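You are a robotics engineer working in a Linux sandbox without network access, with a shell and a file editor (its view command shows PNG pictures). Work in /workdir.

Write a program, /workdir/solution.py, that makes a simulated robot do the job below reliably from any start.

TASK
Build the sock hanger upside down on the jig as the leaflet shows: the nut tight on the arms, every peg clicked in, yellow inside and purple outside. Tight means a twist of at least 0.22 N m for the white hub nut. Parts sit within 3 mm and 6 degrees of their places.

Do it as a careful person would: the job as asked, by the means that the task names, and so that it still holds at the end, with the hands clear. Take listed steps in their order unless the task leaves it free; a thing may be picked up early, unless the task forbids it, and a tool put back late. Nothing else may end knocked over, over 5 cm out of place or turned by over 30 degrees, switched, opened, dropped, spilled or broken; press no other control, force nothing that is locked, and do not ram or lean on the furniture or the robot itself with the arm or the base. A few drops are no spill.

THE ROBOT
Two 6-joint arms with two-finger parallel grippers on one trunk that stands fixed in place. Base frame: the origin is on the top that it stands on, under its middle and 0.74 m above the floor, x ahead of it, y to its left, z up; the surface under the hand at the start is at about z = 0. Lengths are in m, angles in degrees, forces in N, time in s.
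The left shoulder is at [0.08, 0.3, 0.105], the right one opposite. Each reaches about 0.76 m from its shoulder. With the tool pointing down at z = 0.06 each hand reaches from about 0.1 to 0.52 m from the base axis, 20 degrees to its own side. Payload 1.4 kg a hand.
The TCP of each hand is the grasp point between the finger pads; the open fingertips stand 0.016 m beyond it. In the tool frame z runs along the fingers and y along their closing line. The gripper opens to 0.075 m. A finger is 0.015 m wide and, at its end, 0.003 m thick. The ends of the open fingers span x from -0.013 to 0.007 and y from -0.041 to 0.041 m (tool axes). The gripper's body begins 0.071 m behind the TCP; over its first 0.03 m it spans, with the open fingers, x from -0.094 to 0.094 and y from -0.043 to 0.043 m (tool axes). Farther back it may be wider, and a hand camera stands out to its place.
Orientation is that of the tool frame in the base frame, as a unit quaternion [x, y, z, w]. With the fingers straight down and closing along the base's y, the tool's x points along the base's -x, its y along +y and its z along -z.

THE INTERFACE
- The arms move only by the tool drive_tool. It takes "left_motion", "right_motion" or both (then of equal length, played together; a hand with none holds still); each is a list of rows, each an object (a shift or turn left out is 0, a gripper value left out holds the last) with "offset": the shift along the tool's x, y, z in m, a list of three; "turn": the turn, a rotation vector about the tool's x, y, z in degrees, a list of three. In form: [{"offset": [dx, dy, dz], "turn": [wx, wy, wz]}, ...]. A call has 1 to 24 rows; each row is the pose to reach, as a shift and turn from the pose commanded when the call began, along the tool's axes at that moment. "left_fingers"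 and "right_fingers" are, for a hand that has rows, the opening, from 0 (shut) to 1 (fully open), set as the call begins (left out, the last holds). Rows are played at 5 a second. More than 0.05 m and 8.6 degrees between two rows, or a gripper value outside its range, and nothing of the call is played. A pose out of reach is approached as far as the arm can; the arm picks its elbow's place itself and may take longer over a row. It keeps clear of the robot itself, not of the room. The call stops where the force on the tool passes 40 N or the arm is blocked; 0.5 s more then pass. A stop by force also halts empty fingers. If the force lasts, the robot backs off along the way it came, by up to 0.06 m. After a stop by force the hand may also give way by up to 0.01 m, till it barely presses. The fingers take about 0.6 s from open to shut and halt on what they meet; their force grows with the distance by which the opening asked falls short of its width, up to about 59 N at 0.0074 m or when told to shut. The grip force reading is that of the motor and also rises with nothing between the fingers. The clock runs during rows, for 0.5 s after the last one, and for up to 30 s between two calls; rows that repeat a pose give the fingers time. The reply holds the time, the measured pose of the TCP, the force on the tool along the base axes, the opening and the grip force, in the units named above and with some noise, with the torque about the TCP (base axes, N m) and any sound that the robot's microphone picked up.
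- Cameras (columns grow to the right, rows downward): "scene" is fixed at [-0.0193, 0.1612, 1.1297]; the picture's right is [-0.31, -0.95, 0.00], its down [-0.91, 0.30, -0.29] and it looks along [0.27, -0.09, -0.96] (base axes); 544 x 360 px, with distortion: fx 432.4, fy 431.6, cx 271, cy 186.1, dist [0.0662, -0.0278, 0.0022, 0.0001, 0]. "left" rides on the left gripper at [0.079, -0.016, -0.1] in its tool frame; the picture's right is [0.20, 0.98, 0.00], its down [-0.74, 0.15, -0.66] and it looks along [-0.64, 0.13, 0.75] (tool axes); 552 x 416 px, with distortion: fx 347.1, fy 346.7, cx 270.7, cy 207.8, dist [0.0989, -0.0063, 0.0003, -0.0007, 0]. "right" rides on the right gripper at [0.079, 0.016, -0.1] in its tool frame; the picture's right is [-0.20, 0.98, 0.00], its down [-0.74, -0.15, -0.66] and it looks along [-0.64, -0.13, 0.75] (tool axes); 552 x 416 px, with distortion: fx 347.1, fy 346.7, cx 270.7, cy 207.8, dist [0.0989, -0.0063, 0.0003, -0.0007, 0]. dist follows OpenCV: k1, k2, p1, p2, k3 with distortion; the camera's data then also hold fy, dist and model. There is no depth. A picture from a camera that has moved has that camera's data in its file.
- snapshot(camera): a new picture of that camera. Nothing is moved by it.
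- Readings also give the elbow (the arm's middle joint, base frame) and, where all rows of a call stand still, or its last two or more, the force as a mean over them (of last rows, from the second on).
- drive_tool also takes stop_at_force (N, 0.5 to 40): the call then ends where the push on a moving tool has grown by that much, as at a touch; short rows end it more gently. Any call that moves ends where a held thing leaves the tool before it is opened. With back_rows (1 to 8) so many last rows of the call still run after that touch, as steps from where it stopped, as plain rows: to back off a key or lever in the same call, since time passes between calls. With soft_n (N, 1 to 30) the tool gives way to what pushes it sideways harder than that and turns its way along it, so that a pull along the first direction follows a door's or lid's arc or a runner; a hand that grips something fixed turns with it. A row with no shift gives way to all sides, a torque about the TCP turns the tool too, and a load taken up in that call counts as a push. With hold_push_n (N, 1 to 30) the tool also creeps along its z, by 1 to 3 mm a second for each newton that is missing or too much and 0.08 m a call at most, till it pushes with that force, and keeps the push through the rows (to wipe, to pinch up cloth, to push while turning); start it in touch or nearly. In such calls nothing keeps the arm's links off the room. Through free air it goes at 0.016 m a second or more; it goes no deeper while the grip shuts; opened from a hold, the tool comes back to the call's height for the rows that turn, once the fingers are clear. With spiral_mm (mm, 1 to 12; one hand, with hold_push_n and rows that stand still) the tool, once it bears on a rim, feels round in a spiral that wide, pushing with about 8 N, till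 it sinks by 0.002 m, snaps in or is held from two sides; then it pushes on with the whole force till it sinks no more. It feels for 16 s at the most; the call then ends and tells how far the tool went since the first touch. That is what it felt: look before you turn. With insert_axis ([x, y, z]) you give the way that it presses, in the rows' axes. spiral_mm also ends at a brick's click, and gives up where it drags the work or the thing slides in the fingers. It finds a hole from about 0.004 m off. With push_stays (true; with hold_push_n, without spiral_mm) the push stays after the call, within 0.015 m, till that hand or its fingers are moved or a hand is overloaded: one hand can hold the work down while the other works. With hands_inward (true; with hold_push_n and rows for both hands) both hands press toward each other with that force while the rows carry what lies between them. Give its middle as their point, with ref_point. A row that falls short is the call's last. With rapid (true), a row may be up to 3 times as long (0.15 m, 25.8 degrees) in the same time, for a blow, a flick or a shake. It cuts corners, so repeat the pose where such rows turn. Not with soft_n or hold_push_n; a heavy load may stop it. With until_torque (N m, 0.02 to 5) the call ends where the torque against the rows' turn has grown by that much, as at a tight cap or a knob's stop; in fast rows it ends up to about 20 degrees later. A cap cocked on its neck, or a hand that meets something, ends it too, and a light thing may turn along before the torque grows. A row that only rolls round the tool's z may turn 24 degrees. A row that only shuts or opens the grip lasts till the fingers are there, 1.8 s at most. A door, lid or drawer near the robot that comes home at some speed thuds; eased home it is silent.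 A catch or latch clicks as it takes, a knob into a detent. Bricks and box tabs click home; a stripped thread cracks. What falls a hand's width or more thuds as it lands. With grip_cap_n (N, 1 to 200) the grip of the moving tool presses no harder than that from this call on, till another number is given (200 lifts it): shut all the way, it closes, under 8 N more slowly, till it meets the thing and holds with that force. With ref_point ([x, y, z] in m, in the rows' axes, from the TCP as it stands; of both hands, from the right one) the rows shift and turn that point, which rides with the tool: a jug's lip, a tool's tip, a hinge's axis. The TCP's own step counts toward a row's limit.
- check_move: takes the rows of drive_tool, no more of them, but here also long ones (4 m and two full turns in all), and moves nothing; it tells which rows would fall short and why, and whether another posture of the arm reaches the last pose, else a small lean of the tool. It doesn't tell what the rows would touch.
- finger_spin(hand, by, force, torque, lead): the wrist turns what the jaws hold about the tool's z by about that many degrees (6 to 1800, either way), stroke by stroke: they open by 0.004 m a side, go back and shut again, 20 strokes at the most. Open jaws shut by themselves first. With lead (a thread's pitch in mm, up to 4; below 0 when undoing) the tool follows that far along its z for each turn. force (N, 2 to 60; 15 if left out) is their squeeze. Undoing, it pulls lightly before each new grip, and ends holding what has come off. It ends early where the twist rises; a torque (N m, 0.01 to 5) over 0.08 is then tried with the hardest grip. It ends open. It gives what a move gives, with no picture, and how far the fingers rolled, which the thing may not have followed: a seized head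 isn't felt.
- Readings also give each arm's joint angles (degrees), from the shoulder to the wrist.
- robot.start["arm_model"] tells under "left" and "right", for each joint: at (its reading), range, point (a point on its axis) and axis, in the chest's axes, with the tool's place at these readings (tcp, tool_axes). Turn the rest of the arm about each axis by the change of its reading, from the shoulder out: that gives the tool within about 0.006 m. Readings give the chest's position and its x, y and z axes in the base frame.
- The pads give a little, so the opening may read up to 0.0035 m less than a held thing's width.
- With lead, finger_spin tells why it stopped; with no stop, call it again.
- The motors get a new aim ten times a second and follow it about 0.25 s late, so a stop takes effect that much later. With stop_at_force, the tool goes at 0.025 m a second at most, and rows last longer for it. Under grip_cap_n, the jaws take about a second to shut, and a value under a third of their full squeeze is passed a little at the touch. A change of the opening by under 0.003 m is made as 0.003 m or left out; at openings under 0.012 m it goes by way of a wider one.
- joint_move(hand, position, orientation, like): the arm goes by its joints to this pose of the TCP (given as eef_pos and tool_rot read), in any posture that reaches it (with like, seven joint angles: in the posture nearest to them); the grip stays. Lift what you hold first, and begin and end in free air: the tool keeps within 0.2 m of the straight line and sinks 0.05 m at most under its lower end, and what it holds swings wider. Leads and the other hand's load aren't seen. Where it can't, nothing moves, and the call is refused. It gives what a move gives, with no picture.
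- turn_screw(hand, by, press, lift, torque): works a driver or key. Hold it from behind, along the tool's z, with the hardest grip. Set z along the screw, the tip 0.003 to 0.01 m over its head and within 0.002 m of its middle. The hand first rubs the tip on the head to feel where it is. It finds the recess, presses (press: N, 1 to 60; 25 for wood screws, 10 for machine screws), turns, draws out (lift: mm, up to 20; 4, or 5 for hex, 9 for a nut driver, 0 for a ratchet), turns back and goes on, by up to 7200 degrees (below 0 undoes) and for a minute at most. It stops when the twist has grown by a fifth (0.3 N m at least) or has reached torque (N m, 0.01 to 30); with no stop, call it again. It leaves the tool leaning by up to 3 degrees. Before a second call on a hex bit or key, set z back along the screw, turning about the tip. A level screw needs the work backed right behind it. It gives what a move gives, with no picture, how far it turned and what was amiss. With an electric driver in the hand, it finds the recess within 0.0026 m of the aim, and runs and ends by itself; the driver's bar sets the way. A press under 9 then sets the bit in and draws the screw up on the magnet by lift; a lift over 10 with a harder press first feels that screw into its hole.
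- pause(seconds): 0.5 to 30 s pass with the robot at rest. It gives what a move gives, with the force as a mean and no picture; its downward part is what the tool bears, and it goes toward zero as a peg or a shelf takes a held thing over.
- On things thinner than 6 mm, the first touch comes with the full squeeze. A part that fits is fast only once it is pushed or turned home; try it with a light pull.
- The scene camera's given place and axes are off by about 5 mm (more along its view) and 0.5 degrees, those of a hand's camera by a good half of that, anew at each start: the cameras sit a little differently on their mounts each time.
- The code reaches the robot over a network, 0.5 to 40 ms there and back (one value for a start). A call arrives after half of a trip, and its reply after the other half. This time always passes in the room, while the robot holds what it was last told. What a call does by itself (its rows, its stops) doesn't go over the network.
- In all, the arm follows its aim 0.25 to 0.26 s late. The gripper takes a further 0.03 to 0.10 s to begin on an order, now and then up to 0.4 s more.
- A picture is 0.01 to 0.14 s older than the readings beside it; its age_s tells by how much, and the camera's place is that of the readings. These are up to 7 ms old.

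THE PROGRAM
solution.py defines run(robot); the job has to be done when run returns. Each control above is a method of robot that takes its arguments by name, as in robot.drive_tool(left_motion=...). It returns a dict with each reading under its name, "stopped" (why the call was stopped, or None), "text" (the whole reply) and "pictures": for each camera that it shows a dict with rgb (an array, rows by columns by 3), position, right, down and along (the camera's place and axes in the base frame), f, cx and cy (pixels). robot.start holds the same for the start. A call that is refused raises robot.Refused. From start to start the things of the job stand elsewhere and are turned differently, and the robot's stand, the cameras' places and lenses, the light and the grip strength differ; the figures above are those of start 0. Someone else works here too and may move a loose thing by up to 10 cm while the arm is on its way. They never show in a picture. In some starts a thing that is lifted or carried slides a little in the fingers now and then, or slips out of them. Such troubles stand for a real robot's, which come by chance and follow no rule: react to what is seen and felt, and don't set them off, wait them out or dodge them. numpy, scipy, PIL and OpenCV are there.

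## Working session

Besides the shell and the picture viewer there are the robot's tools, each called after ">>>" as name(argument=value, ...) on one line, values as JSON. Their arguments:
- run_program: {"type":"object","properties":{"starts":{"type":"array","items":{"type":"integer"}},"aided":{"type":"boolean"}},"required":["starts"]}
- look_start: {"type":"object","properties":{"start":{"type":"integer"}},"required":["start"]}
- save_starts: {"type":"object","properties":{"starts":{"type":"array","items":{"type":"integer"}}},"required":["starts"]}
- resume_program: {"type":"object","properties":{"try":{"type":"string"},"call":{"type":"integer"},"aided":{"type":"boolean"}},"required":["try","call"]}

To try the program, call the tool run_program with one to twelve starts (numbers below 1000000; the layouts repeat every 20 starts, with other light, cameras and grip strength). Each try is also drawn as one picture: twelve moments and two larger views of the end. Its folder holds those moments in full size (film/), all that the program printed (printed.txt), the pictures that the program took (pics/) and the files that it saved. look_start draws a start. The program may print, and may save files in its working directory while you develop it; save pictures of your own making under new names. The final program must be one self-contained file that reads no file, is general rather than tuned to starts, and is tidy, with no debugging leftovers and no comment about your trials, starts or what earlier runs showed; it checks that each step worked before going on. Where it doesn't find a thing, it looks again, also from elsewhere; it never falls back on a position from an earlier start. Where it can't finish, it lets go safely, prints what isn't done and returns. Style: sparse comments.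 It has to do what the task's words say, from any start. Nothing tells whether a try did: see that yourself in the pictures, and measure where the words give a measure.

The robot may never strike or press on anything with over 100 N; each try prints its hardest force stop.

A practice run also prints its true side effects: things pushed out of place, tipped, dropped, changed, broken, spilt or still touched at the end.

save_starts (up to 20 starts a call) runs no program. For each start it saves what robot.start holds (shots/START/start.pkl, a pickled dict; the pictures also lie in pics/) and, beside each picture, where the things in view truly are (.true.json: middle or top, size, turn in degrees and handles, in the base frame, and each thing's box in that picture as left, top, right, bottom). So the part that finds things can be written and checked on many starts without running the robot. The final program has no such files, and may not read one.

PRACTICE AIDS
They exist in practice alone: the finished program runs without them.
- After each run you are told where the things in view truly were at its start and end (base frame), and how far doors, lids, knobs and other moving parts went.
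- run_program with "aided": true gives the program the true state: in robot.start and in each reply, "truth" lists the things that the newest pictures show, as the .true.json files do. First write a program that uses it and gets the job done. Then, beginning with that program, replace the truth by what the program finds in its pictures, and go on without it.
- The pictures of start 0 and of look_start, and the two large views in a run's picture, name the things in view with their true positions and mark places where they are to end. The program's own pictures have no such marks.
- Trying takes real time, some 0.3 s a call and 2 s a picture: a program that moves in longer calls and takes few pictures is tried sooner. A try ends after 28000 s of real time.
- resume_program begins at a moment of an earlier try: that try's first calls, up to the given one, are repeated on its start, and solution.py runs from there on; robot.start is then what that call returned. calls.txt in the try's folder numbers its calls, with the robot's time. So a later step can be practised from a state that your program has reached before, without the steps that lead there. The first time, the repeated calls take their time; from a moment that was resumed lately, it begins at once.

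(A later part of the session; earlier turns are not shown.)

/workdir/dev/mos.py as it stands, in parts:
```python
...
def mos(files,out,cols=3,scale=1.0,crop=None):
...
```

```bash
cd /workdir && cat src/shape.py && cat dev/xlib.py dev/common.py dev/mos.py
```

```text
# ------------------------------------------------------------------ shapes
# Solids are convex lofts through rings of corners; their sizes are in mm.

def ring(x, y, z, r, n=16):
    a = np.arange(n) * 2 * math.pi / n
    return np.column_stack([x + r * np.cos(a), y + r * np.sin(a), np.full(n, float(z))])


def oblong(x0, x1, y0, y1, z):
    return np.array([[x0, y0, z], [x1, y0, z], [x1, y1, z], [x0, y1, z]], float)


def box(x0, x1, y0, y1, z0, z1):
    return np.array([oblong(x0, x1, y0, y1, z0), oblong(x0, x1, y0, y1, z1)])


def slab(length, width, z0, z1):
    return box(-length / 2, length / 2, -width / 2, width / 2, z0, z1)


def lathe(profile, x=0.0, y=0.0, n=16):
    return np.array([ring(x, y, z, r, n) for r, z in profile])


def extruded(outline_xz, width):
    return np.array([[(x, y, z) for x, z in outline_xz] for y in (-width / 2, width / 2)], float)


def rod(a, b, r):
    axis = np.subtract(b, a)
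    return apply(frame(axis, (0.01, 1, 0.02), a), lathe([(r, 0), (r, np.linalg.norm(axis))], n=10))


class Shape:
    """Convex solids and hole rims, with points sampled along their edges."""

    def __init__(self, solids, rims=(), step=0.8):
        self.solids = [np.asarray(s, float) / 1000 for s in solids]
        self.corners = np.concatenate([s.reshape(-1, 3) for s in self.solids])
        self.centre = (self.corners.min(0) + self.corners.max(0)) / 2
        self.radius = np.linalg.norm(self.corners - self.centre, axis=1).max()
        planes, self.first, edges = [], [], []
        for solid in self.solids:
            self.first.append(len(planes))
            self._add_solid(solid, planes, edges)
        for loop, normal in rims:
            loop, normal = np.asarray(loop) / 1000, np.array(normal, float)
            for a, b in zip(loop, np.roll(loop, -1, 0)):
                land = unit((a + b) / 2 - loop.mean(0))
                edges.append((a, b, normal, land, -normal, land, True))
        self.planes = np.array(planes)
        self._sample(edges, step / 1000)

    @staticmethod
    def _add_solid(solid, planes, edges):
        rings, n = solid.shape[:2]
        pts = solid.reshape(-1, 3)
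        faces = [list(range(n)), list(range((rings - 1) * n, rings * n))]
        faces += [[r * n + i, r * n + (i + 1) % n, (r + 1) * n + (i + 1) % n, (r + 1) * n + i]
                  for r in range(rings - 1) for i in range(n)]
        sides = {}
        for face in faces:
            middle = pts[face].mean(0)
            spokes = pts[face] - middle
            normal = unit(np.cross(spokes, np.roll(spokes, -1, 0)).sum(0) * 1e6)
            normal *= np.sign(normal @ (middle - pts.mean(0)))
            planes.append([*normal, -normal @ middle])
            for i, j in zip(face, face[1:] + face[:1]):
                land = unit(np.cross(normal, pts[j] - pts[i]))
                land *= np.sign(land @ (middle - pts[i]))
                sides.setdefault((min(i, j), max(i, j)), []).extend([normal, land])
        edges += [(pts[i], pts[j], *both, False) for (i, j), both in sides.items()]

    def _sample(self, edges, step):
        a, b, n1, land1, n2, land2, rim = (np.array(column) for column in zip(*edges))
        length = np.linalg.norm(b - a, axis=1)
        count = np.maximum(1, np.round(length / step)).astype(int)
        e = np.repeat(np.arange(len(a)), count)
        t = np.concatenate([(np.arange(c) + 0.5) / c for c in count])[:, None]
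        pts = a[e] * (1 - t) + b[e] * t
        keep = np.ones(len(e), bool)
        for normal, land in ((n1, land1), (n2, land2)):
            keep &= self.distance(pts - 1e-4 * land[e] - 3e-5 * normal[e]) > 0
        keep |= rim[e]
        e = e[keep]
        self.ends, self.edge, self.along = (a, b), e, t[keep]  # DEV
        self.points, self.rim = pts[keep], rim[e]
        self.tangents = ((b - a) / count[:, None])[e]
        self.normals, self.lands = (n1[e], n2[e]), (land1[e], land2[e])
        self.sharp = ((n1 * n2).sum(1) < 0.5)[e] & ~self.rim
        self.rank = (np.arange(len(e)) * 0.618034) % 1

    def distance(self, pts):
        d = pts @ self.planes[:, :3].T + self.planes[:, 3]
        return np.maximum.reduceat(d, self.first, axis=1).min(1)

    def blocks(self, eye, pts, slack=0.0):
        """Whether a solid lies on the way from the eye to within slack of each point."""
        rays = (pts - eye).astype(np.float32)
        start = (self.planes[:, :3] @ eye + self.planes[:, 3] + 4e-5).astype(np.float32)
        rate = rays @ self.planes[:, :3].T.astype(np.float32) + np.float32(1e-12)
        t = -start / rate
        enter = np.maximum.reduceat(np.where(rate < 0, t, 0), self.first, axis=1)
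        leave = np.minimum.reduceat(np.where(rate > 0, t, 9), self.first, axis=1)
        end = 1 - slack / np.linalg.norm(rays, axis=1, keepdims=True)
        return (np.maximum(enter, 0) < np.minimum(leave, end)).any(1)

    def outline(self, eye):
        """Edge samples that face the eye, which are silhouette, and the way onto their face."""
        look = eye - self.points
        front1, front2 = ((look * n).sum(1) > 0 for n in self.normals)
        contour = np.where(self.rim, front1, front1 != front2)
        index = np.flatnonzero(contour | (self.sharp & front1 & front2))
        land = np.where(front1[index, None], self.lands[0][index], self.lands[1][index])
        return index, contour[index], land

import pickle, time, os, sys, traceback
np.set_printoptions(precision=2,suppress=True,linewidth=200)
LOG=[]
class X:
    def __init__(s,robot):
        s.robot=robot; s.cmd={h:downward((0.4,0.3*SIDE[h],0.12),0) for h in SIDE}; s.r=robot.start; s.tag=''
        LOG.append(dict(kind='start',r=robot.start))
    def q(s,h): return np.delete(s.r[h+'_joint angles'],2)
    def play(s,h,Ts,f=None,**kw):
        if f is not None: kw[h+'_fingers']=f
        while Ts:
            part,Ts=Ts[:24],Ts[24:]
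            rows=[]
            for T in part:
                D=inv(s.cmd[h])@T
                rows.append({'offset':D[:3,3].tolist(),'turn':np.degrees(rotvec(D[:3,:3])).tolist()})
            s.r=s.robot.drive_tool(**{h+'_motion':rows},**kw); s.cmd[h]=part[-1]
            LOG.append(dict(kind='move',h=h,r=s.r,cmd=s.cmd[h],tag=s.tag))
            if s.r['stopped']: print('STOPPED',s.r['stopped']); break
        return s.r
    def go(s,h,T,f=None,hold=1,step=0.03,**kw):
        assert inverse(h,T) is not None,(h,T)
        d,a=gap(s.cmd[h],T); n=max(1,int(np.ceil(max(d/step,a/8))))
        return s.play(h,[between(s.cmd[h],T,u) for u in list(np.linspace(0,1,n+1)[1:])+[1]*hold],f,**kw)
    def jm(s,h,T):
        s.r=s.robot.joint_move(hand=h,position=T[:3,3].tolist(),orientation=Rotation.from_matrix(T[:3,:3]).as_quat().tolist()); s.cmd[h]=T
        LOG.append(dict(kind='move',h=h,r=s.r,cmd=s.cmd[h],tag=s.tag))
    def show(s,h,t=''):
        r=s.r;T=s.cmd[h]
        print(t,h,r['clock'],(np.array(r[h+'_eef_pos'])-T[:3,3])*1e3,s.q(h)-inverse(h,T),r[h+'_ft_force'],r[h+'_gripper_width'],r[h+'_grip_force'])
    def snap(s,h):
        r=s.robot.snapshot(camera=h); LOG.append(dict(kind='snap',h=h,r=s.r,pic=r['pictures'][h],truth=r.get('truth'),tag=s.tag)); return r
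    def aim(s,h,target,dist,yaw,lean0=0,sway=0,zmin=0.11):
        for lean in range(lean0,60,3):
            base=heading(np.array(target)-(0.06,0.3*SIDE[h],0))
            R=about(direction(base+90),-lean)@about(direction(base),sway)@downward((0,0,0),base+yaw)[:3,:3]
            cam=np.array([0.079,-0.016*SIDE[h],-0.1]); al=unit([-0.45,0.1*SIDE[h],0.89])
            T=pose(R,np.array(target)-R@(cam+al*dist))
            T[2,3]=max(T[2,3],zmin)
            if inverse(h,T,4) is not None: return T
def run(robot):
    try: main(X(robot))
    except Exception: traceback.print_exc(file=sys.stdout)
    pickle.dump(LOG,open('log.pkl','wb'))
import sys,pickle,glob,os,time
sys.path.insert(0,'/workdir/dev')
from mos import mos
import numpy as np
np.set_printoptions(precision=2,suppress=True,linewidth=200)
def load_src(names,g):
    for n in names: exec(compile(open(f'/workdir/src/{n}.py').read(),f'/workdir/src/{n}.py','exec'),g)
import cv2
import sys,cv2,numpy as np,os
def mos(files,out,cols=3,scale=1.0,crop=None):
    ims=[]
    for f in files:
        im=cv2.imread(f) if isinstance(f,str) else f
        if crop: im=im[crop[1]:crop[3],crop[0]:crop[2]]
        im=cv2.resize(im,None,fx=scale,fy=scale,interpolation=cv2.INTER_CUBIC if scale>1 else cv2.INTER_AREA)
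        if isinstance(f,str): cv2.putText(im,os.path.basename(f)[:-4],(4,16),0,0.55,(0,0,255),2)
        ims.append(im)
    h=max(i.shape[0] for i in ims);w=max(i.shape[1] for i in ims)
    cols=min(cols,len(ims));rows=(len(ims)+cols-1)//cols
    M=np.zeros((rows*h,cols*w,3),np.uint8)
    for k,i in enumerate(ims): M[k//cols*h:k//cols*h+i.shape[0],k%cols*w:k%cols*w+i.shape[1]]=i
    cv2.imwrite(out,M)
if __name__=='__main__':
    mos(sys.argv[4:],sys.argv[1],int(sys.argv[2]),float(sys.argv[3]))
```

```bash
cd /workdir && cat dev/geo.py && cat dev/par.json
```

```text
# offline parametric models + batch fit
from common import *
load_src(['kin','shape'],globals())
import json
PAR=dict(
 jig=dict(L=290,W=270,top=60,th=12,rx0=105,rx1=125,ry=135,sl=44,sw=13),
 tray=dict(L=190,W=136,top=16),
 block=dict(L=90,W=60,top=60,sl=50,sw=16),
 arm=dict(x0=-8,xs=25,x1=115,w=14,h=15,hs=5,h1=52,h2=104,r0=3.4,r1=3.2),
 nut=dict(R=27,f=3,r=17,h=22,b=8.3),
 peg=dict(cr=6.5,ch=2.5,w=10,x0=8.5,z0=5,x1=7,z1=22,x2=7.5,z2=42,x3=3.5,z3=52),
 hub=dict(R=42,t=5,wi=28,wo=38,ch=7.5,wh=11,pr=2.8,pR=23,ph=13,sr=8,sh=45,kl=42,kw=11,kh=10,hr=13,hz=-37,hw=2.8),
)
if os.path.exists('/workdir/dev/par.json'):
    for k,v in json.load(open('/workdir/dev/par.json')).items(): PAR[k].update(v)
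def build(n,p):
    class P: pass
    P=type('P',(),p)
    if n=='jig': return Shape([slab(P.L,P.W,P.top-P.th,P.top),box(P.rx0,P.rx1,-P.ry,P.ry,0,P.top-P.th),box(-P.rx1,-P.rx0,-P.ry,P.ry,0,P.top-P.th)],[(slab(P.sl,P.sw,0,P.top)[1],UP)],1.5)
    if n=='tray': return Shape([slab(P.L,P.W,0,P.top)],[],1.5)
    if n=='block': return Shape([slab(P.L,P.W,0,P.top)],[(slab(P.sl,P.sw,0,P.top)[1],UP)],1.5)
    if n=='arm': return Shape([box(P.x0,P.xs,-P.w/2,P.w/2,P.hs,P.h),box(P.xs,P.x1,-P.w/2,P.w/2,0,P.h)],[(ring(x,0,P.h,r),UP) for x,r in ((0,P.r0),(P.h1,P.r1),(P.h2,P.r1))])
    if n=='nut': return Shape([lathe([(P.R,0),(P.R,P.f)],n=40),lathe([(P.r,P.f),(P.r,P.h)],n=32)],[(ring(0,0,P.h,P.b,24),UP)])
    if n=='peg':
        sym=lambda o:o+[(-x,z) for x,z in o[::-1]]
        return Shape([lathe([(P.cr,0),(P.cr,P.ch)]),extruded(sym([(P.x0,P.z0),(P.x1,P.z1)]),P.w),extruded(sym([(P.x1,P.z1),(P.x2,P.z2),(P.x3,P.z3)]),P.w)])
    if n=='hub':
        S=[lathe([(P.R,0),(P.R,P.t)],n=48),lathe([(P.sr,P.t),(P.sr,P.sh-2),(P.sr-2,P.sh)]),slab(P.kl,P.kw,-P.kh,0)]
        half=lambda x:x*math.tan(math.pi/6)-P.ch/math.cos(math.pi/6)
        for k in range(6):
            w=np.array([[(P.wi,-half(P.wi),z),(P.wo,-half(P.wo),z),(P.wo,half(P.wo),z),(P.wi,half(P.wi),z)] for z in (P.t,P.wh)])
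            S+=[w@about(UP,30+60*k).T,lathe([(P.pr,P.t),(P.pr,P.ph-1),(P.pr-1,P.ph)],P.pR,0,12)@about(UP,60*k).T]
        path=[(0,0,-P.kh)]+[(P.hr*math.sin(a),0,P.hz+P.hr*math.cos(a)) for a in np.radians(np.arange(0,271,30))]
        return Shape(S+[rod(a,b,P.hw) for a,b in zip(path,path[1:])])
class Pic:
    def __init__(s,p,hand=True):
        s.K=np.array([[p['f'],0,p['cx']],[0,p['fy'],p['cy']],[0,0,1]]); H,W=p['rgb'].shape[:2]
        mx,my=cv2.initUndistortRectifyMap(s.K,np.array(p['dist'],float),None,s.K,(W,H),cv2.CV_32FC1)
        s.u8=cv2.remap(p['rgb'],mx,my,cv2.INTER_CUBIC,borderMode=cv2.BORDER_REPLICATE)
        s.ok=(mx>4)&(mx<W-5)&(my>4)&(my<H-5)
        U,_,V=np.linalg.svd(np.column_stack([p['right'],p['down'],p['along']])); s.C0=pose(U@V,p['position']); s.C=s.C0.copy()
        if hand:
            g=cv2.GaussianBlur(s.u8.astype(np.float32),(0,0),1.2); dark=((g.max(2)-g.min(2))<0.24*g.max(2))&(g.max(2)<115)|(g.max(2)<35)
            lab,n=ndimage.label(ndimage.binary_opening(dark,iterations=2)); m=np.isin(lab,[l for l in np.unique(lab[-3]) if l])
            s.ok&=~ndimage.binary_dilation(ndimage.binary_fill_holes(m),iterations=6)
    def px(s,X):
        c=(X-s.C[:3,3])@s.C[:3,:3]; z=np.maximum(c[:,2:],1e-3); return c[:,:2]/z*s.K[[0,1],[0,1]]+s.K[:2,2],c
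def samples(pic,objs,SH):
    out=[]
    for k,(n,T) in enumerate(objs):
        sh=SH[n]; eye=apply(inv(T),pic.C[:3,3]); idx,con,land=sh.outline(eye)
        X=apply(T,sh.points[idx]); uv,c=pic.px(X); t=pic.px(X+sh.tangents[idx]@T[:3,:3].T)[0]-uv; l=np.linalg.norm(t,axis=1)
        ok=(c[:,2]>0.03)&(c[:,2]<0.5)&(uv[:,0]>0)&(uv[:,0]<pic.ok.shape[1]-1)&(uv[:,1]>0)&(uv[:,1]<pic.ok.shape[0]-1)&(sh.rank[idx]<l/4)
        ok[ok]=pic.ok[uv[ok,1].astype(int),uv[ok,0].astype(int)]
        for n2,T2 in objs:
            if ok.any(): ok[ok]=~SH[n2].blocks(apply(inv(T2),pic.C[:3,3]),apply(inv(T2),X[ok]),0.0005)
        if not ok.any(): continue
        nr=(t[:,::-1]*(1,-1)/l[:,None].clip(1e-9))[ok]; ins=pic.px(X[ok]+1e-4*land[ok]@T[:3,:3].T)[0]-uv[ok]
        nr*=-np.sign((nr*ins).sum(1))[:,None]
        out.append((k,idx[ok],uv[ok],nr))
    return out
def measure(img,uv,nr,R):
    s=np.arange(-R-1,R+1.01,0.5); pts=(uv[:,None]+nr[:,None]*s[:,None]).astype(np.float32); tt=(nr[:,::-1]*(1,-1))[:,None].astype(np.float32)
    pr=sum(cv2.remap(img,pts+k*tt,None,cv2.INTER_CUBIC,borderMode=cv2.BORDER_REPLICATE) for k in (-1.2,0,1.2))/3
    g=np.linalg.norm(pr[:,2:]-pr[:,:-2],axis=2); s=s[1:-1]
    pk=(g[:,1:-1]>=g[:,2:])&(g[:,1:-1]>g[:,:-2]); sc=g[:,1:-1]*pk*np.exp(-(s[1:-1]/R)**2); j=sc.argmax(1)+1; i=np.arange(len(j))
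    a,b,c=g[i,j-1],g[i,j],g[i,j+1]; off=s[j]+0.25*(a-c)/(a-2*b+c-1e-9)
    return np.clip(off,-R,R),np.clip((sc.max(1)-4)/12,0,1)
def draw(pic,objs,SH,scale=2):
    im=cv2.resize(pic.u8[...,::-1],None,fx=scale,fy=scale,interpolation=cv2.INTER_CUBIC)
    for k,idx,uv,nr in samples(pic,objs,SH):
        for u in uv: cv2.circle(im,tuple((((u+.5)*scale-.5)*16).astype(int).tolist()),14,(255,0,0),-1,cv2.LINE_AA,4)
    return im
def step(T,d): return T@pose(rotation(d[3:]),d[:3])
def rows(pic,T,x,nr):
    X=apply(T,x); uv,c=pic.px(X); f=pic.K[0,0]
    g=np.column_stack([nr*f/c[:,2:],-(nr*c[:,:2]).sum(1)*f/c[:,2]**2]); gl=g@pic.C[:3,:3].T@T[:3,:3]
    return -np.hstack([g,np.cross(c,g)]),np.hstack([gl,np.cross(x,gl)]),gl
def fitcam(pic,objs,SH,Rs=(25,18,12,8,5,3,3),sig=(0.01,0.05)):
    img=cv2.GaussianBlur(pic.u8.astype(np.float32),(0,0),0.7)
    for R in Rs:
        J=[];r=[];w=[]
        for k,idx,uv,nr in samples(pic,objs,SH):
            n,T=objs[k]; o,ww=measure(img,uv,nr,R); J.append(rows(pic,T,SH[n].points[idx],nr)[0]); r.append(o); w.append(ww)
        if not J: return 0
        J,r,w=map(np.concatenate,(J,r,w)); d=np.zeros(6)
        for s in (R/2,R/3,R/5,R/7):
            W=w/(1+((r-J@d)/max(s,.4))**2)**2; H=J.T*W@J; d=np.linalg.solve(H/R**2*4+np.diag(np.repeat(sig,3)**-2.),J.T*W@r/R**2*4)
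        pic.C=step(pic.C,d)
    pic.H=H
    return ((abs(r-J@d)<1)*w).sum()/len(w)
def bundle(scenes,free,iters=(4,3,2,2),fixobj=()):
    """scenes: list of (pics,objs,objsig)"""
    for R in iters:
        SH={n:build(n,PAR[n]) for n in PAR}; D={}
        for j,(n,p) in enumerate(free):
            s2=build(n,{**PAR[n],p:PAR[n][p]+0.1}); s=SH[n]; D.setdefault(n,[]).append((j,(s2.ends[0][s.edge]*(1-s.along)+s2.ends[1][s.edge]*s.along-s.points)/0.1))
        nf=len(free); N=nf+6*sum(len(sc[1]) for sc in scenes); H=np.zeros((N,N)); b=np.zeros(N); back=[]; o0=nf; allr=[]
        H[range(nf),range(nf)]+=0.3
        for pics,objs,sig in scenes:
            for k in range(len(objs)): H[range(o0+6*k,o0+6*k+6),range(o0+6*k,o0+6*k+6)]+=np.array(sig[k])**-2.
            for pic in pics:
                img=cv2.GaussianBlur(pic.u8.astype(np.float32),(0,0),0.7); A=np.diag(np.repeat((0.005,0.02),3)**-2.); B=np.zeros((6,N)); a=np.zeros(6)
                for k,idx,uv,nr in samples(pic,objs,SH):
                    n,T=objs[k]; r,w=measure(img,uv,nr,R); Jc,Jo,gl=rows(pic,T,SH[n].points[idx],nr); allr.append(r[w>.5]); w=w/(1+(r/(R/3))**2)
                    cols=list(range(o0+6*k,o0+6*k+6))+[j for j,_ in D.get(n,[])]; Jo=np.column_stack([Jo]+[(gl*d[idx]).sum(1) for _,d in D.get(n,[])])
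                    A+=Jc.T*w@Jc; a+=Jc.T*w@r; B[:,cols]+=Jc.T*w@Jo; H[np.ix_(cols,cols)]+=Jo.T*w@Jo; b[cols]+=Jo.T*w@r
                Ai=np.linalg.inv(A); H-=B.T@Ai@B; b-=B.T@Ai@a; back.append((pic,Ai,B,a)); pic.H=A
            o0+=6*len(objs)
        d=np.linalg.solve(H,b)
        for pic,Ai,B,a in back: pic.C=step(pic.C,Ai@(a-B@d))
        for j,(n,p) in enumerate(free): PAR[n][p]+=d[j]
        o0=nf
        for pics,objs,sig in scenes:
            for k in range(len(objs)): objs[k]=(objs[k][0],step(objs[k][1],d[o0:o0+6])); o0+=6
        print('R',R,'mad',np.median(abs(np.concatenate(allr))).round(3))
    for n in dict(free): print(n,{k:round(float(v),2) for k,v in PAR[n].items()})
def savepar(): json.dump(PAR,open('/workdir/dev/par.json','w'))
def scene_objs(tr):
    p0=[t for t in tr if 'yellow' in t['name']][0]; B=flat(*p0['centre'][:2],0,p0['yaw']+90)@flat(0.048,-0.075,0,0)
    objs=[('jig',B@flat(0.065,0.315,0,-90)),('tray',B@flat(0,0,0,-90)),('block',B@flat(0.17,0.07,0,-90))]
    objs+=[('peg',B@flat(x,y,PAR['tray']['top']/1000,-90)) for x in (-.048,0,.048) for y in (-.075,-.025,.025,.075)]
    for t in tr:
        if 'arm' in t['name']: objs.append(('arm',flat(*t['centre'][:2],0,t['yaw'])@flat(-(PAR['arm']['x0']+PAR['arm']['x1'])/2000,0,0,0)))
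        if 'nut' in t['name']: objs.append(('nut',flat(*t['centre'][:2],0,t['yaw'])))
    return objs
def kinfit(pics,h,model=None,n=12,sig=None,show=True):
    def base(th,p):
        return step(forward(h,p.q+th[:6])@inv(forward(h,p.q))@p.C0,np.r_[th[6:9]*1e-3,np.radians(th[9:12])])
    model=model or base; sig=np.r_[[3]*6,[4]*3,[.4]*3] if sig is None else sig
    Ls=[np.linalg.cholesky(np.linalg.inv(np.linalg.inv(p.H+1e-3*np.eye(6))*2+np.diag(np.repeat((0.001,0.004),3)**2))).T for p in pics]
    def err(th,p):
        D=inv(model(th,p))@p.C; return np.r_[D[:3,3],rotvec(D[:3,:3])]
    s=least_squares(lambda th:np.concatenate([L@err(th,p) for L,p in zip(Ls,pics)]+[th/sig]),np.zeros(len(sig)),loss='cauchy',f_scale=1.5)
    if show: print(h,s.x,'med',np.median(abs(s.fun)).round(2))
    return (lambda p:model(s.x,p)),s
def objsig(objs): return [[1e-4,1e-4,1e-6,1e-6,1e-6,1e-3] if n=='peg' else [.005,.005,1e-6,1e-6,1e-6,.02] for n,_ in objs]
def torques(T,P,A):
    ms=[(1,(P[1]+P[2])/2,1.3),(2,(P[2]+P[3])/2,1.0),(3,P[4],0.6),(5,apply(T,(-0.035,0,-0.1)),0.8)]
    return np.array([sum(m*9.8*np.cross(x-P[j],-UP)@A[j] for l,x,m in ms if l>=j) for j in range(6)])
def truetool(h,th,q):
    T,P,A=chain(h,q); T=forward(h,q+th[:6]+torques(T,P,A)*[0,.05,0,.55,1.25,0])
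    B=pose(None,P[0]); return B@pose(rotation(np.radians([th[15],th[16]-.9,0])),th[12:15]*1e-3)@inv(B)@T
def fullfit(ps,h,show=True):
    def model(th,p): return step(truetool(h,th,p.q)@inv(forward(h,p.q))@p.C0,np.r_[th[6:9]*1e-3,np.radians(th[9:12])])
    return kinfit(ps,h,model,sig=np.r_[[2.5]*6,[4]*3,[.25]*3,[6]*3,.5,.5],show=show)
def known(st,h):
    class O: pass
    ps=[]
    for d in pickle.load(open('/workdir/dev/cams.pkl','rb')):
        if d['st']==st and d['h']==h and d['tag']=='cal': o=O(); o.__dict__=d; ps.append(o)
    m,s=fullfit(ps,h); return m,s.x
def rectify(pic,T,u,v,ur,vr,res=0.0004,grid=0.01):
    U,V=np.meshgrid(np.arange(*ur,res),np.arange(*vr,res)); X=apply(T,U.reshape(-1,1)*u+V.reshape(-1,1)*v)
    im=cv2.remap(pic.u8,pic.px(X)[0].reshape(*U.shape,2).astype(np.float32),None,cv2.INTER_CUBIC)[...,::-1]; im=(255*(im/255.)**.6).astype(np.uint8).copy(); g=im.copy()
    for a in np.arange(np.ceil(ur[0]/grid),ur[1]/grid):
        x=int(round((a*grid-ur[0])/res)); g[:,min(x,g.shape[1]-1)]=(0,0,255) if a==0 else (255,100,0)
        if a%2==0: cv2.putText(g,str(int(round(a*grid*1e3))),(x,12),0,.4,(0,0,255));cv2.putText(im,str(int(round(a*grid*1e3))),(x,12),0,.4,(0,0,255))
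    for a in np.arange(np.ceil(vr[0]/grid),vr[1]/grid):
        y=int(round((a*grid-vr[0])/res)); g[min(y,len(g)-1)]=(0,0,255) if a==0 else (255,100,0)
        if a%2==0: cv2.putText(g,str(int(round(a*grid*1e3))),(0,y),0,.4,(0,0,255));cv2.putText(im,str(int(round(a*grid*1e3))),(0,y),0,.4,(0,0,255))
    return cv2.addWeighted(im,.65,g,.35,0)
{"jig": {"L": 290, "W": 270, "top": 70, "th": 12, "rx0": 100, "rx1": 120, "ry": 125, "sl": 47.2, "sw": 13.1}, "tray": {"L": 190, "W": 132, "top": 16}, "block": {"L": 90, "W": 60, "top": 63.183006694345835, "sl": 52, "sw": 16}, "arm": {"x0": -8.5, "xs": 22.186368210912892, "x1": 114, "w": 14, "h": 15, "hs": 5.5829611085491555, "h1": 56, "h2": 102, "r0": 3.5349834469564314, "r1": 3.3641317843590515}, "nut": {"R": 27.252404443332022, "f": 3.7664715265471957, "r": 17.345422336567523, "h": 22.098127423038672, "b": 8.351443948335584}, "peg": {"cr": 6.388210628256707, "ch": 2, "w": 11.83675212784719, "x0": 6.860796694471826, "z0": 1.2092262875111994, "x1": 8.571810457549017, "z1": 11.10915986335281, "x2": 6.266305267664, "z2": 42.23512930808399, "x3": 3.5762383132270266, "z3": 51.98267976741054}, "hub": {"R": 42.272089847524605, "t": 3.840960187710087, "wi": 28.16810513883461, "wo": 39.177118476354195, "ch": 7.707839560431192, "wh": 11.397075046415104, "pr": 2.8084678682843354, "pR": 24.036420628460412, "ph": 13.809913484441982, "sr": 7.94447824906621, "sh": 40.39315731370177, "kl": 42, "kw": 11, "kh": 10, "hr": 13, "hz": -37, "hw": 2.8}}
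```

View /workdir/start0/pics/000_scene.png

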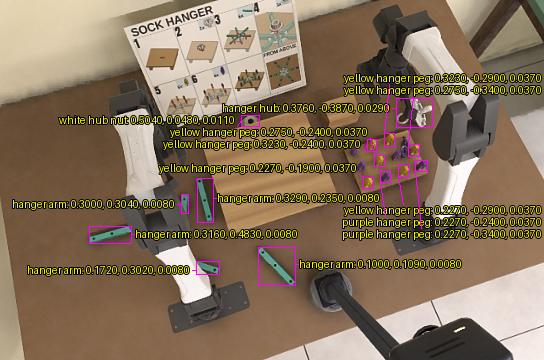

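```bash
cd /workdir && ls v | head -80; python3 -c "
import sys; sys.path.insert(0,'dev')
from mos import mos
import glob
fs=[glob.glob(f'shots/{i}/pics/*scene.png')[0] for i in range(20)]
import cv2
ims=[]
for i,f in enumerate(fs):
    im=cv2.imread(f); cv2.putText(im,str(i),(4,24),0,0.9,(0,0,255),2); ims.append(im)
mos(ims[:12],'v/sc_a.png',3,1.0); mos(ims[12:],'v/sc_b.png',3,1.0)
"; cat shots/0/pics/*scene.true.json | head -c 3500
```

```text
a.png
b.png
m0.png
m12.png
m16.png
m4.png
m8.png
{"time_s": 0.0, "things": [{"name": "hanger hub", "centre": [0.376, -0.387, 0.029], "size": [0.084, 0.084, 0.099], "yaw": 163.0, "tilt": 55, "foot_top_z": [-0.039, 0.098], "box": [396, 98, 432, 127]}, {"name": "hanger arm", "centre": [0.1, 0.109, 0.008], "size": [0.123, 0.014, 0.015], "yaw": 26.0, "tilt": 0, "foot_top_z": [0.0, 0.015], "box": [258, 247, 295, 285]}, {"name": "hanger arm", "centre": [0.329, 0.235, 0.008], "size": [0.123, 0.014, 0.015], "yaw": 178.0, "tilt": 0, "foot_top_z": [0.0, 0.015], "box": [197, 178, 213, 222]}, {"name": "hanger arm", "centre": [0.3, 0.304, 0.008], "size": [0.123, 0.014, 0.015], "yaw": -22.0, "tilt": 0, "foot_top_z": [0.0, 0.015], "box": [181, 194, 188, 213]}, {"name": "hanger arm", "centre": [0.316, 0.483, 0.008], "size": [0.123, 0.014, 0.015], "yaw": 88.0, "tilt": 0, "foot_top_z": [0.0, 0.015], "box": [89, 226, 131, 243]}, {"name": "hanger arm", "centre": [0.494, 0.342, 0.008], "size": [0.123, 0.014, 0.015], "yaw": -86.0, "tilt": 0, "foot_top_z": [0.0, 0.015]}, {"name": "hanger arm", "centre": [0.172, 0.302, 0.008], "size": [0.123, 0.014, 0.015], "yaw": 54.0, "tilt": 0, "foot_top_z": [0.0, 0.015], "box": [196, 261, 219, 274]}, {"name": "white hub nut", "centre": [0.504, 0.048, 0.011], "size": [0.054, 0.054, 0.022], "yaw": 153.0, "tilt": 0, "foot_top_z":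 [0.0, 0.022], "box": [241, 115, 259, 126]}, {"name": "yellow hanger peg", "centre": [0.227, -0.19, 0.037], "size": [0.017, 0.013, 0.062], "yaw": -90.0, "tilt": 0, "foot_top_z": [0.007, 0.068], "box": [363, 177, 373, 188]}, {"name": "yellow hanger peg", "centre": [0.275, -0.24, 0.037], "size": [0.017, 0.013, 0.062], "yaw": -90.0, "tilt": 0, "foot_top_z": [0.007, 0.068], "box": [374, 155, 384, 166]}, {"name": "yellow hanger peg", "centre": [0.227, -0.29, 0.037], "size": [0.017, 0.013, 0.062], "yaw": -90.0, "tilt": 0, "foot_top_z": [0.007, 0.068], "box": [398, 165, 409, 176]}, {"name": "yellow hanger peg", "centre": [0.275, -0.34, 0.037], "size": [0.017, 0.013, 0.062], "yaw": -90.0, "tilt": 0, "foot_top_z": [0.007, 0.068], "box": [408, 144, 419, 156]}, {"name": "yellow hanger peg", "centre": [0.323, -0.24, 0.037], "size": [0.017, 0.013, 0.062], "yaw": -90.0, "tilt": 0, "foot_top_z": [0.007, 0.068], "box": [367, 139, 376, 151]}, {"name": "yellow hanger peg", "centre": [0.323, -0.29, 0.037], "size": [0.017, 0.013, 0.062], "yaw": -90.0, "tilt": 0, "foot_top_z": [0.007, 0.068], "box": [384, 133, 394, 146]}, {"name": "purple hanger peg", "centre": [0.227, -0.24, 0.037], "size": [0.017, 0.013, 0.062], "yaw": -90.0, "tilt": 0, "foot_top_z": [0.007, 0.068], "box": [380, 171, 390, 182]}, {"name": "purple hanger peg", "centre": [0.227, -0.34, 0.037], "size": [0.017, 0.013, 0.062], "yaw": -90.0, "tilt": 0, "foot_top_z": [0.007, 0.068], "box": [415, 160, 427, 171]}]}
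```

View /workdir/v/sc_a.png

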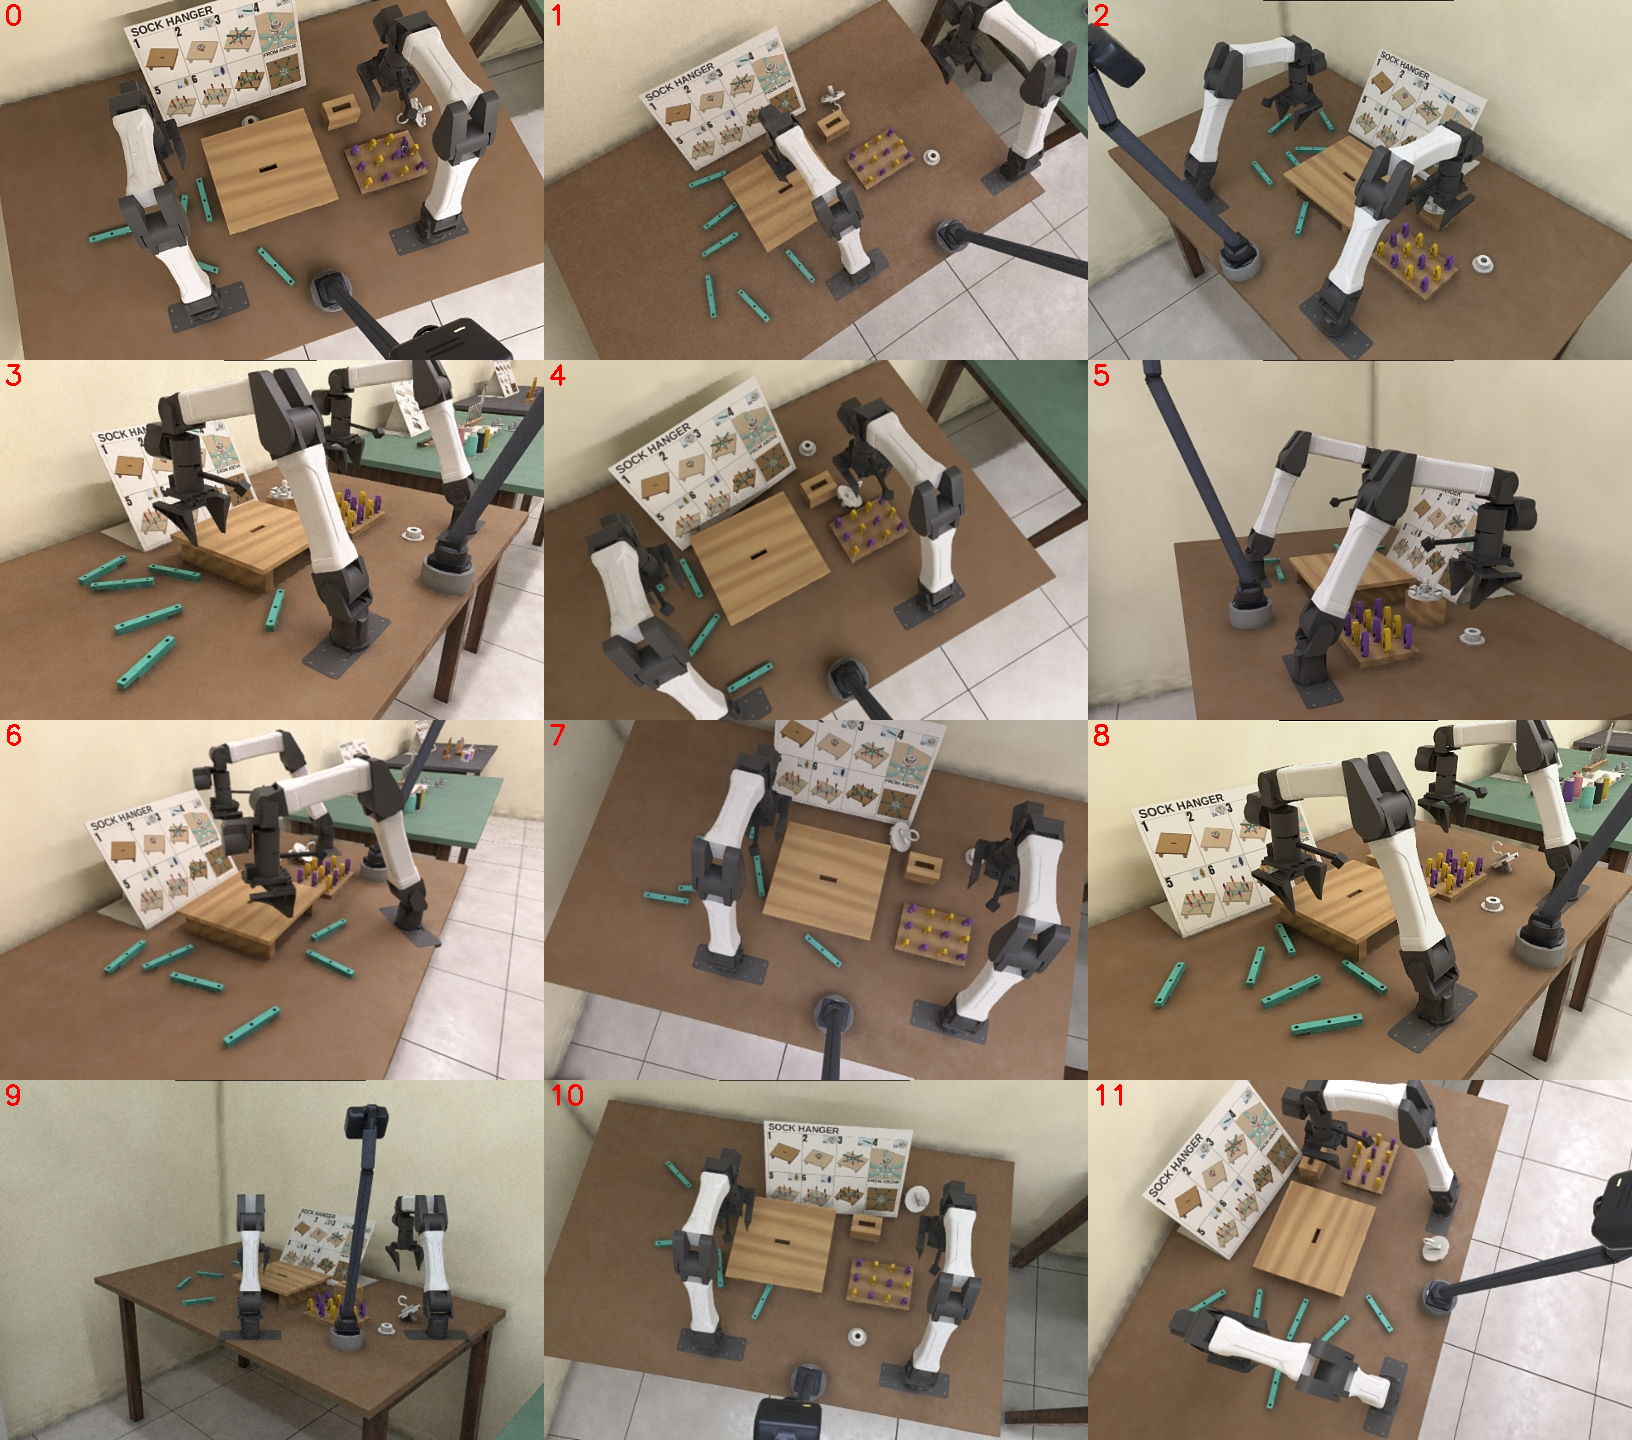

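View /workdir/v/sc_b.png

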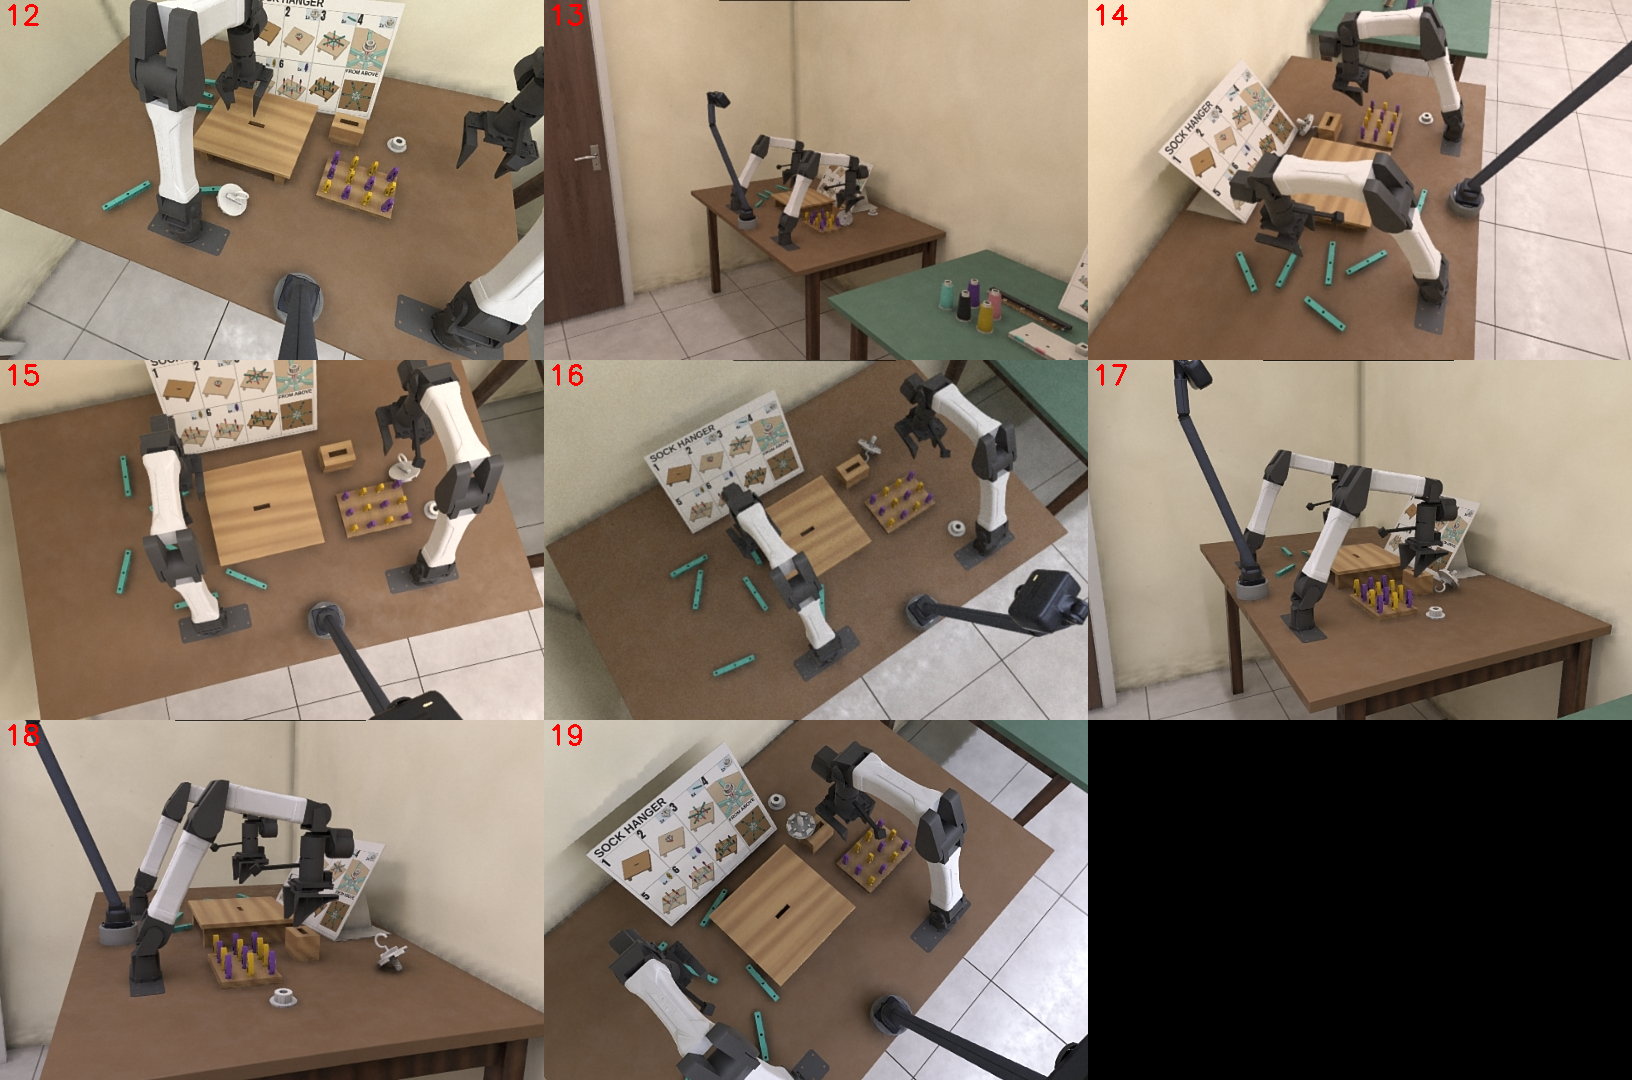

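```bash
cd /workdir && cat dev/x2.py dev/c7.py dev/c5.py; python3 - <<'E'
import sys; sys.path.insert(0,'dev')
from common import *
ims=[]
for st in (7,10,15):
    L=pickle.load(open(f'runs/005_start{st}/log.pkl','rb'))
    S=[e for e in L if e['kind']=='snap']
    print(st,len(S),[ (e['tag'],e['h']) for e in S][::8])
    F=[e for e in S if e['tag']=='fingers']
    C=[e for e in S if e['tag']=='cal']
    ims+=[e['pic']['rgb'][...,::-1] for e in (F[3],C[3],C[-5])]
mos(ims,'v/a.png',3,1.0)
E
```

```text
def main(x):
    rng=np.random.default_rng(1)
    tr=x.r['truth']; p0=[t for t in tr if 'yellow' in t['name']][0]; J=flat(*p0['centre'][:2],0,p0['yaw']+90)@flat(0.093,0.19,0,0)
    print(J)
    for h in SIDE:
        x.show(h,'start'); x.jm(h,downward((0.35,0.3*SIDE[h],0.17),0,15)); x.show(h,'jm'); x.go(h,x.cmd[h]); x.show(h,'stay')
    print(x.robot.check_move(left_motion=[{'offset':[0,0,-0.3]}]))
    for h,targets in (('left',[(0,0,0.056),(-0.08,0.1,0.056)]),('right',[(-0.045,-0.265,0.04),(0,-0.08,0.056)])):
        x.tag='cal'
        for t in targets:
            t=apply(J,t)
            for yaw in (0,35,70,100,50,15,-15,-50,-100,-70,-35,0):
                T=x.aim(h,t,rng.uniform(0.2,0.27),yaw,int(rng.uniform(-10,20)),rng.uniform(-15,15),0.125)
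                if T is None: continue
                x.go(h,T,hold=2); x.snap(h)
        x.tag='step'
        T0=x.aim(h,apply(J,targets[h=='left']),0.2,0,5,0,0.125); x.go(h,T0); x.snap(h)
        for ax in range(3):
            for d in (1,2,3,4,6,8,7,6,5,4,2,0):
                x.go(h,shifted(T0,np.eye(3)[ax]*d*1e-3)); x.snap(h)
        x.tag='wait'
        x.r=x.robot.pause(seconds=3); x.snap(h)
        x.tag='fingers'
        x.go(h,downward((0.3,0.35*SIDE[h],0.15),0,5))
        for f in (0.75,0.5,0.25,0.0,1):
            x.go(h,x.cmd[h],f=f,hold=3); x.snap(h)
    x.snap('scene')
from geo import *
PAR['arm'].update(x0=-8.5,x1=114,w=14,h=15,h1=56,h2=102)
PAR['hub'].update(t=5,sh=41,pR=22,wi=29,wo=38,wh=11,ph=13)
S=pickle.load(open('shots/3/start.pkl','rb')); tr=json.load(open('shots/3/pics/000_scene.true.json'))['things']
objs=[o for o in scene_objs(tr) if o[0]!='arm']+[('hub',flat(.495,-.095,.064,-90))]
M=inv(forward('right',np.delete(S['right_joint angles'],2)))@Pic(S['pictures']['right']).C0
pics=[]
for f in sorted(glob.glob('runs/004_start3/pics/*_right.png'))[1:]:
    d=json.load(open(f[:-3]+'json')); d['rgb']=cv2.imread(f)[...,::-1].copy(); p=Pic(d); p.q=inverse('right',p.C0@inv(M),-5); pics.append(p)
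SH={n:build(n,PAR[n]) for n in PAR}
for p in pics: fitcam(p,objs,SH)
for it in range(2):
    m,_=fullfit(pics,'right')
    for p in pics: p.C=m(p); fitcam(p,objs,SH,(8,5,3),(0.003,0.01))
sig=objsig(objs); sig[-1][2]=.002
bundle([(pics,objs,sig)],[('hub',k) for k in 'R t wi wo ch wh pr pR ph sr sh'.split()]+[('nut',k) for k in PAR['nut']]+[('block','top')],(4,4,3,3,3,2,2,2,2))
print(objs[-1][1][:3,3]*1e3,objs[2][1][:3,3]*1e3); savepar()
SH={n:build(n,PAR[n]) for n in PAR}
def crop(p,T,s=75,z=3.5):
    u=p.px(T[None,:3,3]+UP*.012)[0][0]; x,y=(np.maximum(u-s,0)*z).astype(int); return draw(p,objs,SH,z)[y:y+int(2*s*z),x:x+int(2*s*z)]
mos([crop(pics[1],objs[-1][1]),crop(pics[4],objs[-1][1]),crop(pics[-2],objs[-2][1])],'v/a.png')
from geo import *
from scipy.optimize import minimize
D=pickle.load(open('dev/cams.pkl','rb'))
sets=[]
for st in (7,15,10):
  for h in SIDE:
    F={};Y=[];N=[];JJ=[];play=None;k=0
    for d in D:
        if not(d['st']==st and d['h']==h): continue
        q=d['q']; play=q.copy() if play is None else np.clip(play,q-.17,q+.17); k+=1
        if d['tag']!='cal' and k%3: continue
        T,P,A=chain(h,q); C=d['C0']; R=C[:3,:3]; c=C[:3,3]
        tw=lambda a,p:np.r_[R.T@np.cross(a,c-p)*1e3*np.pi/180,R.T@a]
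        tr=lambda v:np.r_[R.T@v,0,0,0]
        J=np.array([tw(a,p) for a,p in zip(A,P)]).T; r=np.radians(q-[0,10,90,75,90,0])
        ms=[(1,(P[1]+P[2])/2,1.3),(2,(P[2]+P[3])/2,1.0),(3,P[4],0.6),(5,apply(T,(-0.035,0,-0.1)),0.8)]
        tau=np.array([sum(m*9.8*np.cross(x-P[j],-UP)@A[j] for l,x,m in ms if l>=j) for j in range(6)])
        f=dict(off=J,mt=np.eye(6)[:,:3],mr=np.eye(6)[:,3:],sin=np.hstack([J*np.sin(r),J*(np.cos(r)-1)]),sin2=np.hstack([J*np.sin(2*r),J*(np.cos(2*r)-1)]),sin3=np.hstack([J*np.sin(4*r),J*(np.cos(4*r)-1)]),lin=J*r)
        for j in range(1,6): f[f'g{j}']=J[:,j:j+1]*tau[j]
        for j in range(6): f[f'b{j}']=J[:,j:j+1]*(play-q)[j]/.17
        f['baser']=np.array([tw(np.eye(3)[i],P[0]) for i in (0,1)]).T; f['baset']=np.array([tr(v) for v in np.eye(3)]).T
        l1,l2=unit(P[2]-P[1]),unit(P[3]-P[2])
        f['len']=np.array([tr(l1),tr(l2),tr(unit(P[4]-P[3]))]).T; f['side']=np.array([tr(A[1]),tr(np.cross(A[1],UP)),tr(A[4])]).T
        f['tilt']=np.array([tw(np.cross(A[1],UP),P[1]),tw(l1,P[2]),tw(np.cross(l1,A[1]),P[2]),tw(l2,P[3]),tw(np.cross(l2,A[1]),P[3]),tw(np.cross(A[3],A[4]),P[4]),tw(np.cross(A[4],A[5]),P[4])]).T
        E=inv(C)@d['C']; S=np.diag([1e3]*3+[57.3]*3)
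        if d['sc']<0.55: continue
        for n in f: F.setdefault(n,[]).append(f[n])
        Y.append(S@np.r_[E[:3,3],rotvec(E[:3,:3])]); N.append(S@np.linalg.inv(d['H']+1e-2*np.eye(6))@S); JJ.append(J)
    from scipy.linalg import block_diag
    F={n:np.vstack(v) for n,v in F.items()}; K={n:v@v.T for n,v in F.items()}; K['meas']=block_diag(*N)
    for j in range(6): K[f'n{j}']=block_diag(*[np.outer(J[:,j],J[:,j]) for J in JJ])
    sets.append((np.concatenate(Y),K,F))
names=list(sets[0][1])
def nll(x):
    v=0;g=np.zeros(len(x))
    for y,K,F in sets:
        S=sum(np.exp(2*a)*K[n] for a,n in zip(x,names)); Si=np.linalg.inv(S); al=Si@y; v+=.5*y@al+.5*np.linalg.slogdet(S)[1]; W=Si-np.outer(al,al)
        g+=[np.exp(2*a)*(W*K[n]).sum() for a,n in zip(x,names)]
    return v,g
r=minimize(nll,np.full(len(names),-1.),jac=True,method='L-BFGS-B',bounds=[(-6,3)]*len(names))
print(r.fun,{n:round(float(np.exp(a)),3) for a,n in zip(r.x,names)})
for y,K,F in sets:
    al=np.linalg.solve(sum(np.exp(2*a)*K[n] for a,n in zip(r.x,names)),y)
    print({n:(np.exp(2*a)*F[n].T@al).round(2).tolist() for a,n in zip(r.x,names) if n in F and np.exp(a)>0.03 and n[:3] not in('sin','til','off')})
7 135 [('cal', 'left'), ('cal', 'left'), ('cal', 'left'), ('step', 'left'), ('step', 'left'), ('step', 'left'), ('step', 'left'), ('step', 'left'), ('fingers', 'left'), ('cal', 'right'), ('cal', 'right'), ('cal', 'right'), ('step', 'right'), ('step', 'right'), ('step', 'right'), ('step', 'right'), ('wait', 'right')]
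10 135 [('cal', 'left'), ('cal', 'left'), ('cal', 'left'), ('step', 'left'), ('step', 'left'), ('step', 'left'), ('step', 'left'), ('step', 'left'), ('fingers', 'left'), ('cal', 'right'), ('cal', 'right'), ('cal', 'right'), ('step', 'right'), ('step', 'right'), ('step', 'right'), ('step', 'right'), ('wait', 'right')]
15 135 [('cal', 'left'), ('cal', 'left'), ('cal', 'left'), ('step', 'left'), ('step', 'left'), ('step', 'left'), ('step', 'left'), ('step', 'left'), ('fingers', 'left'), ('cal', 'right'), ('cal', 'right'), ('cal', 'right'), ('step', 'right'), ('step', 'right'), ('step', 'right'), ('step', 'right'), ('wait', 'right')]
```

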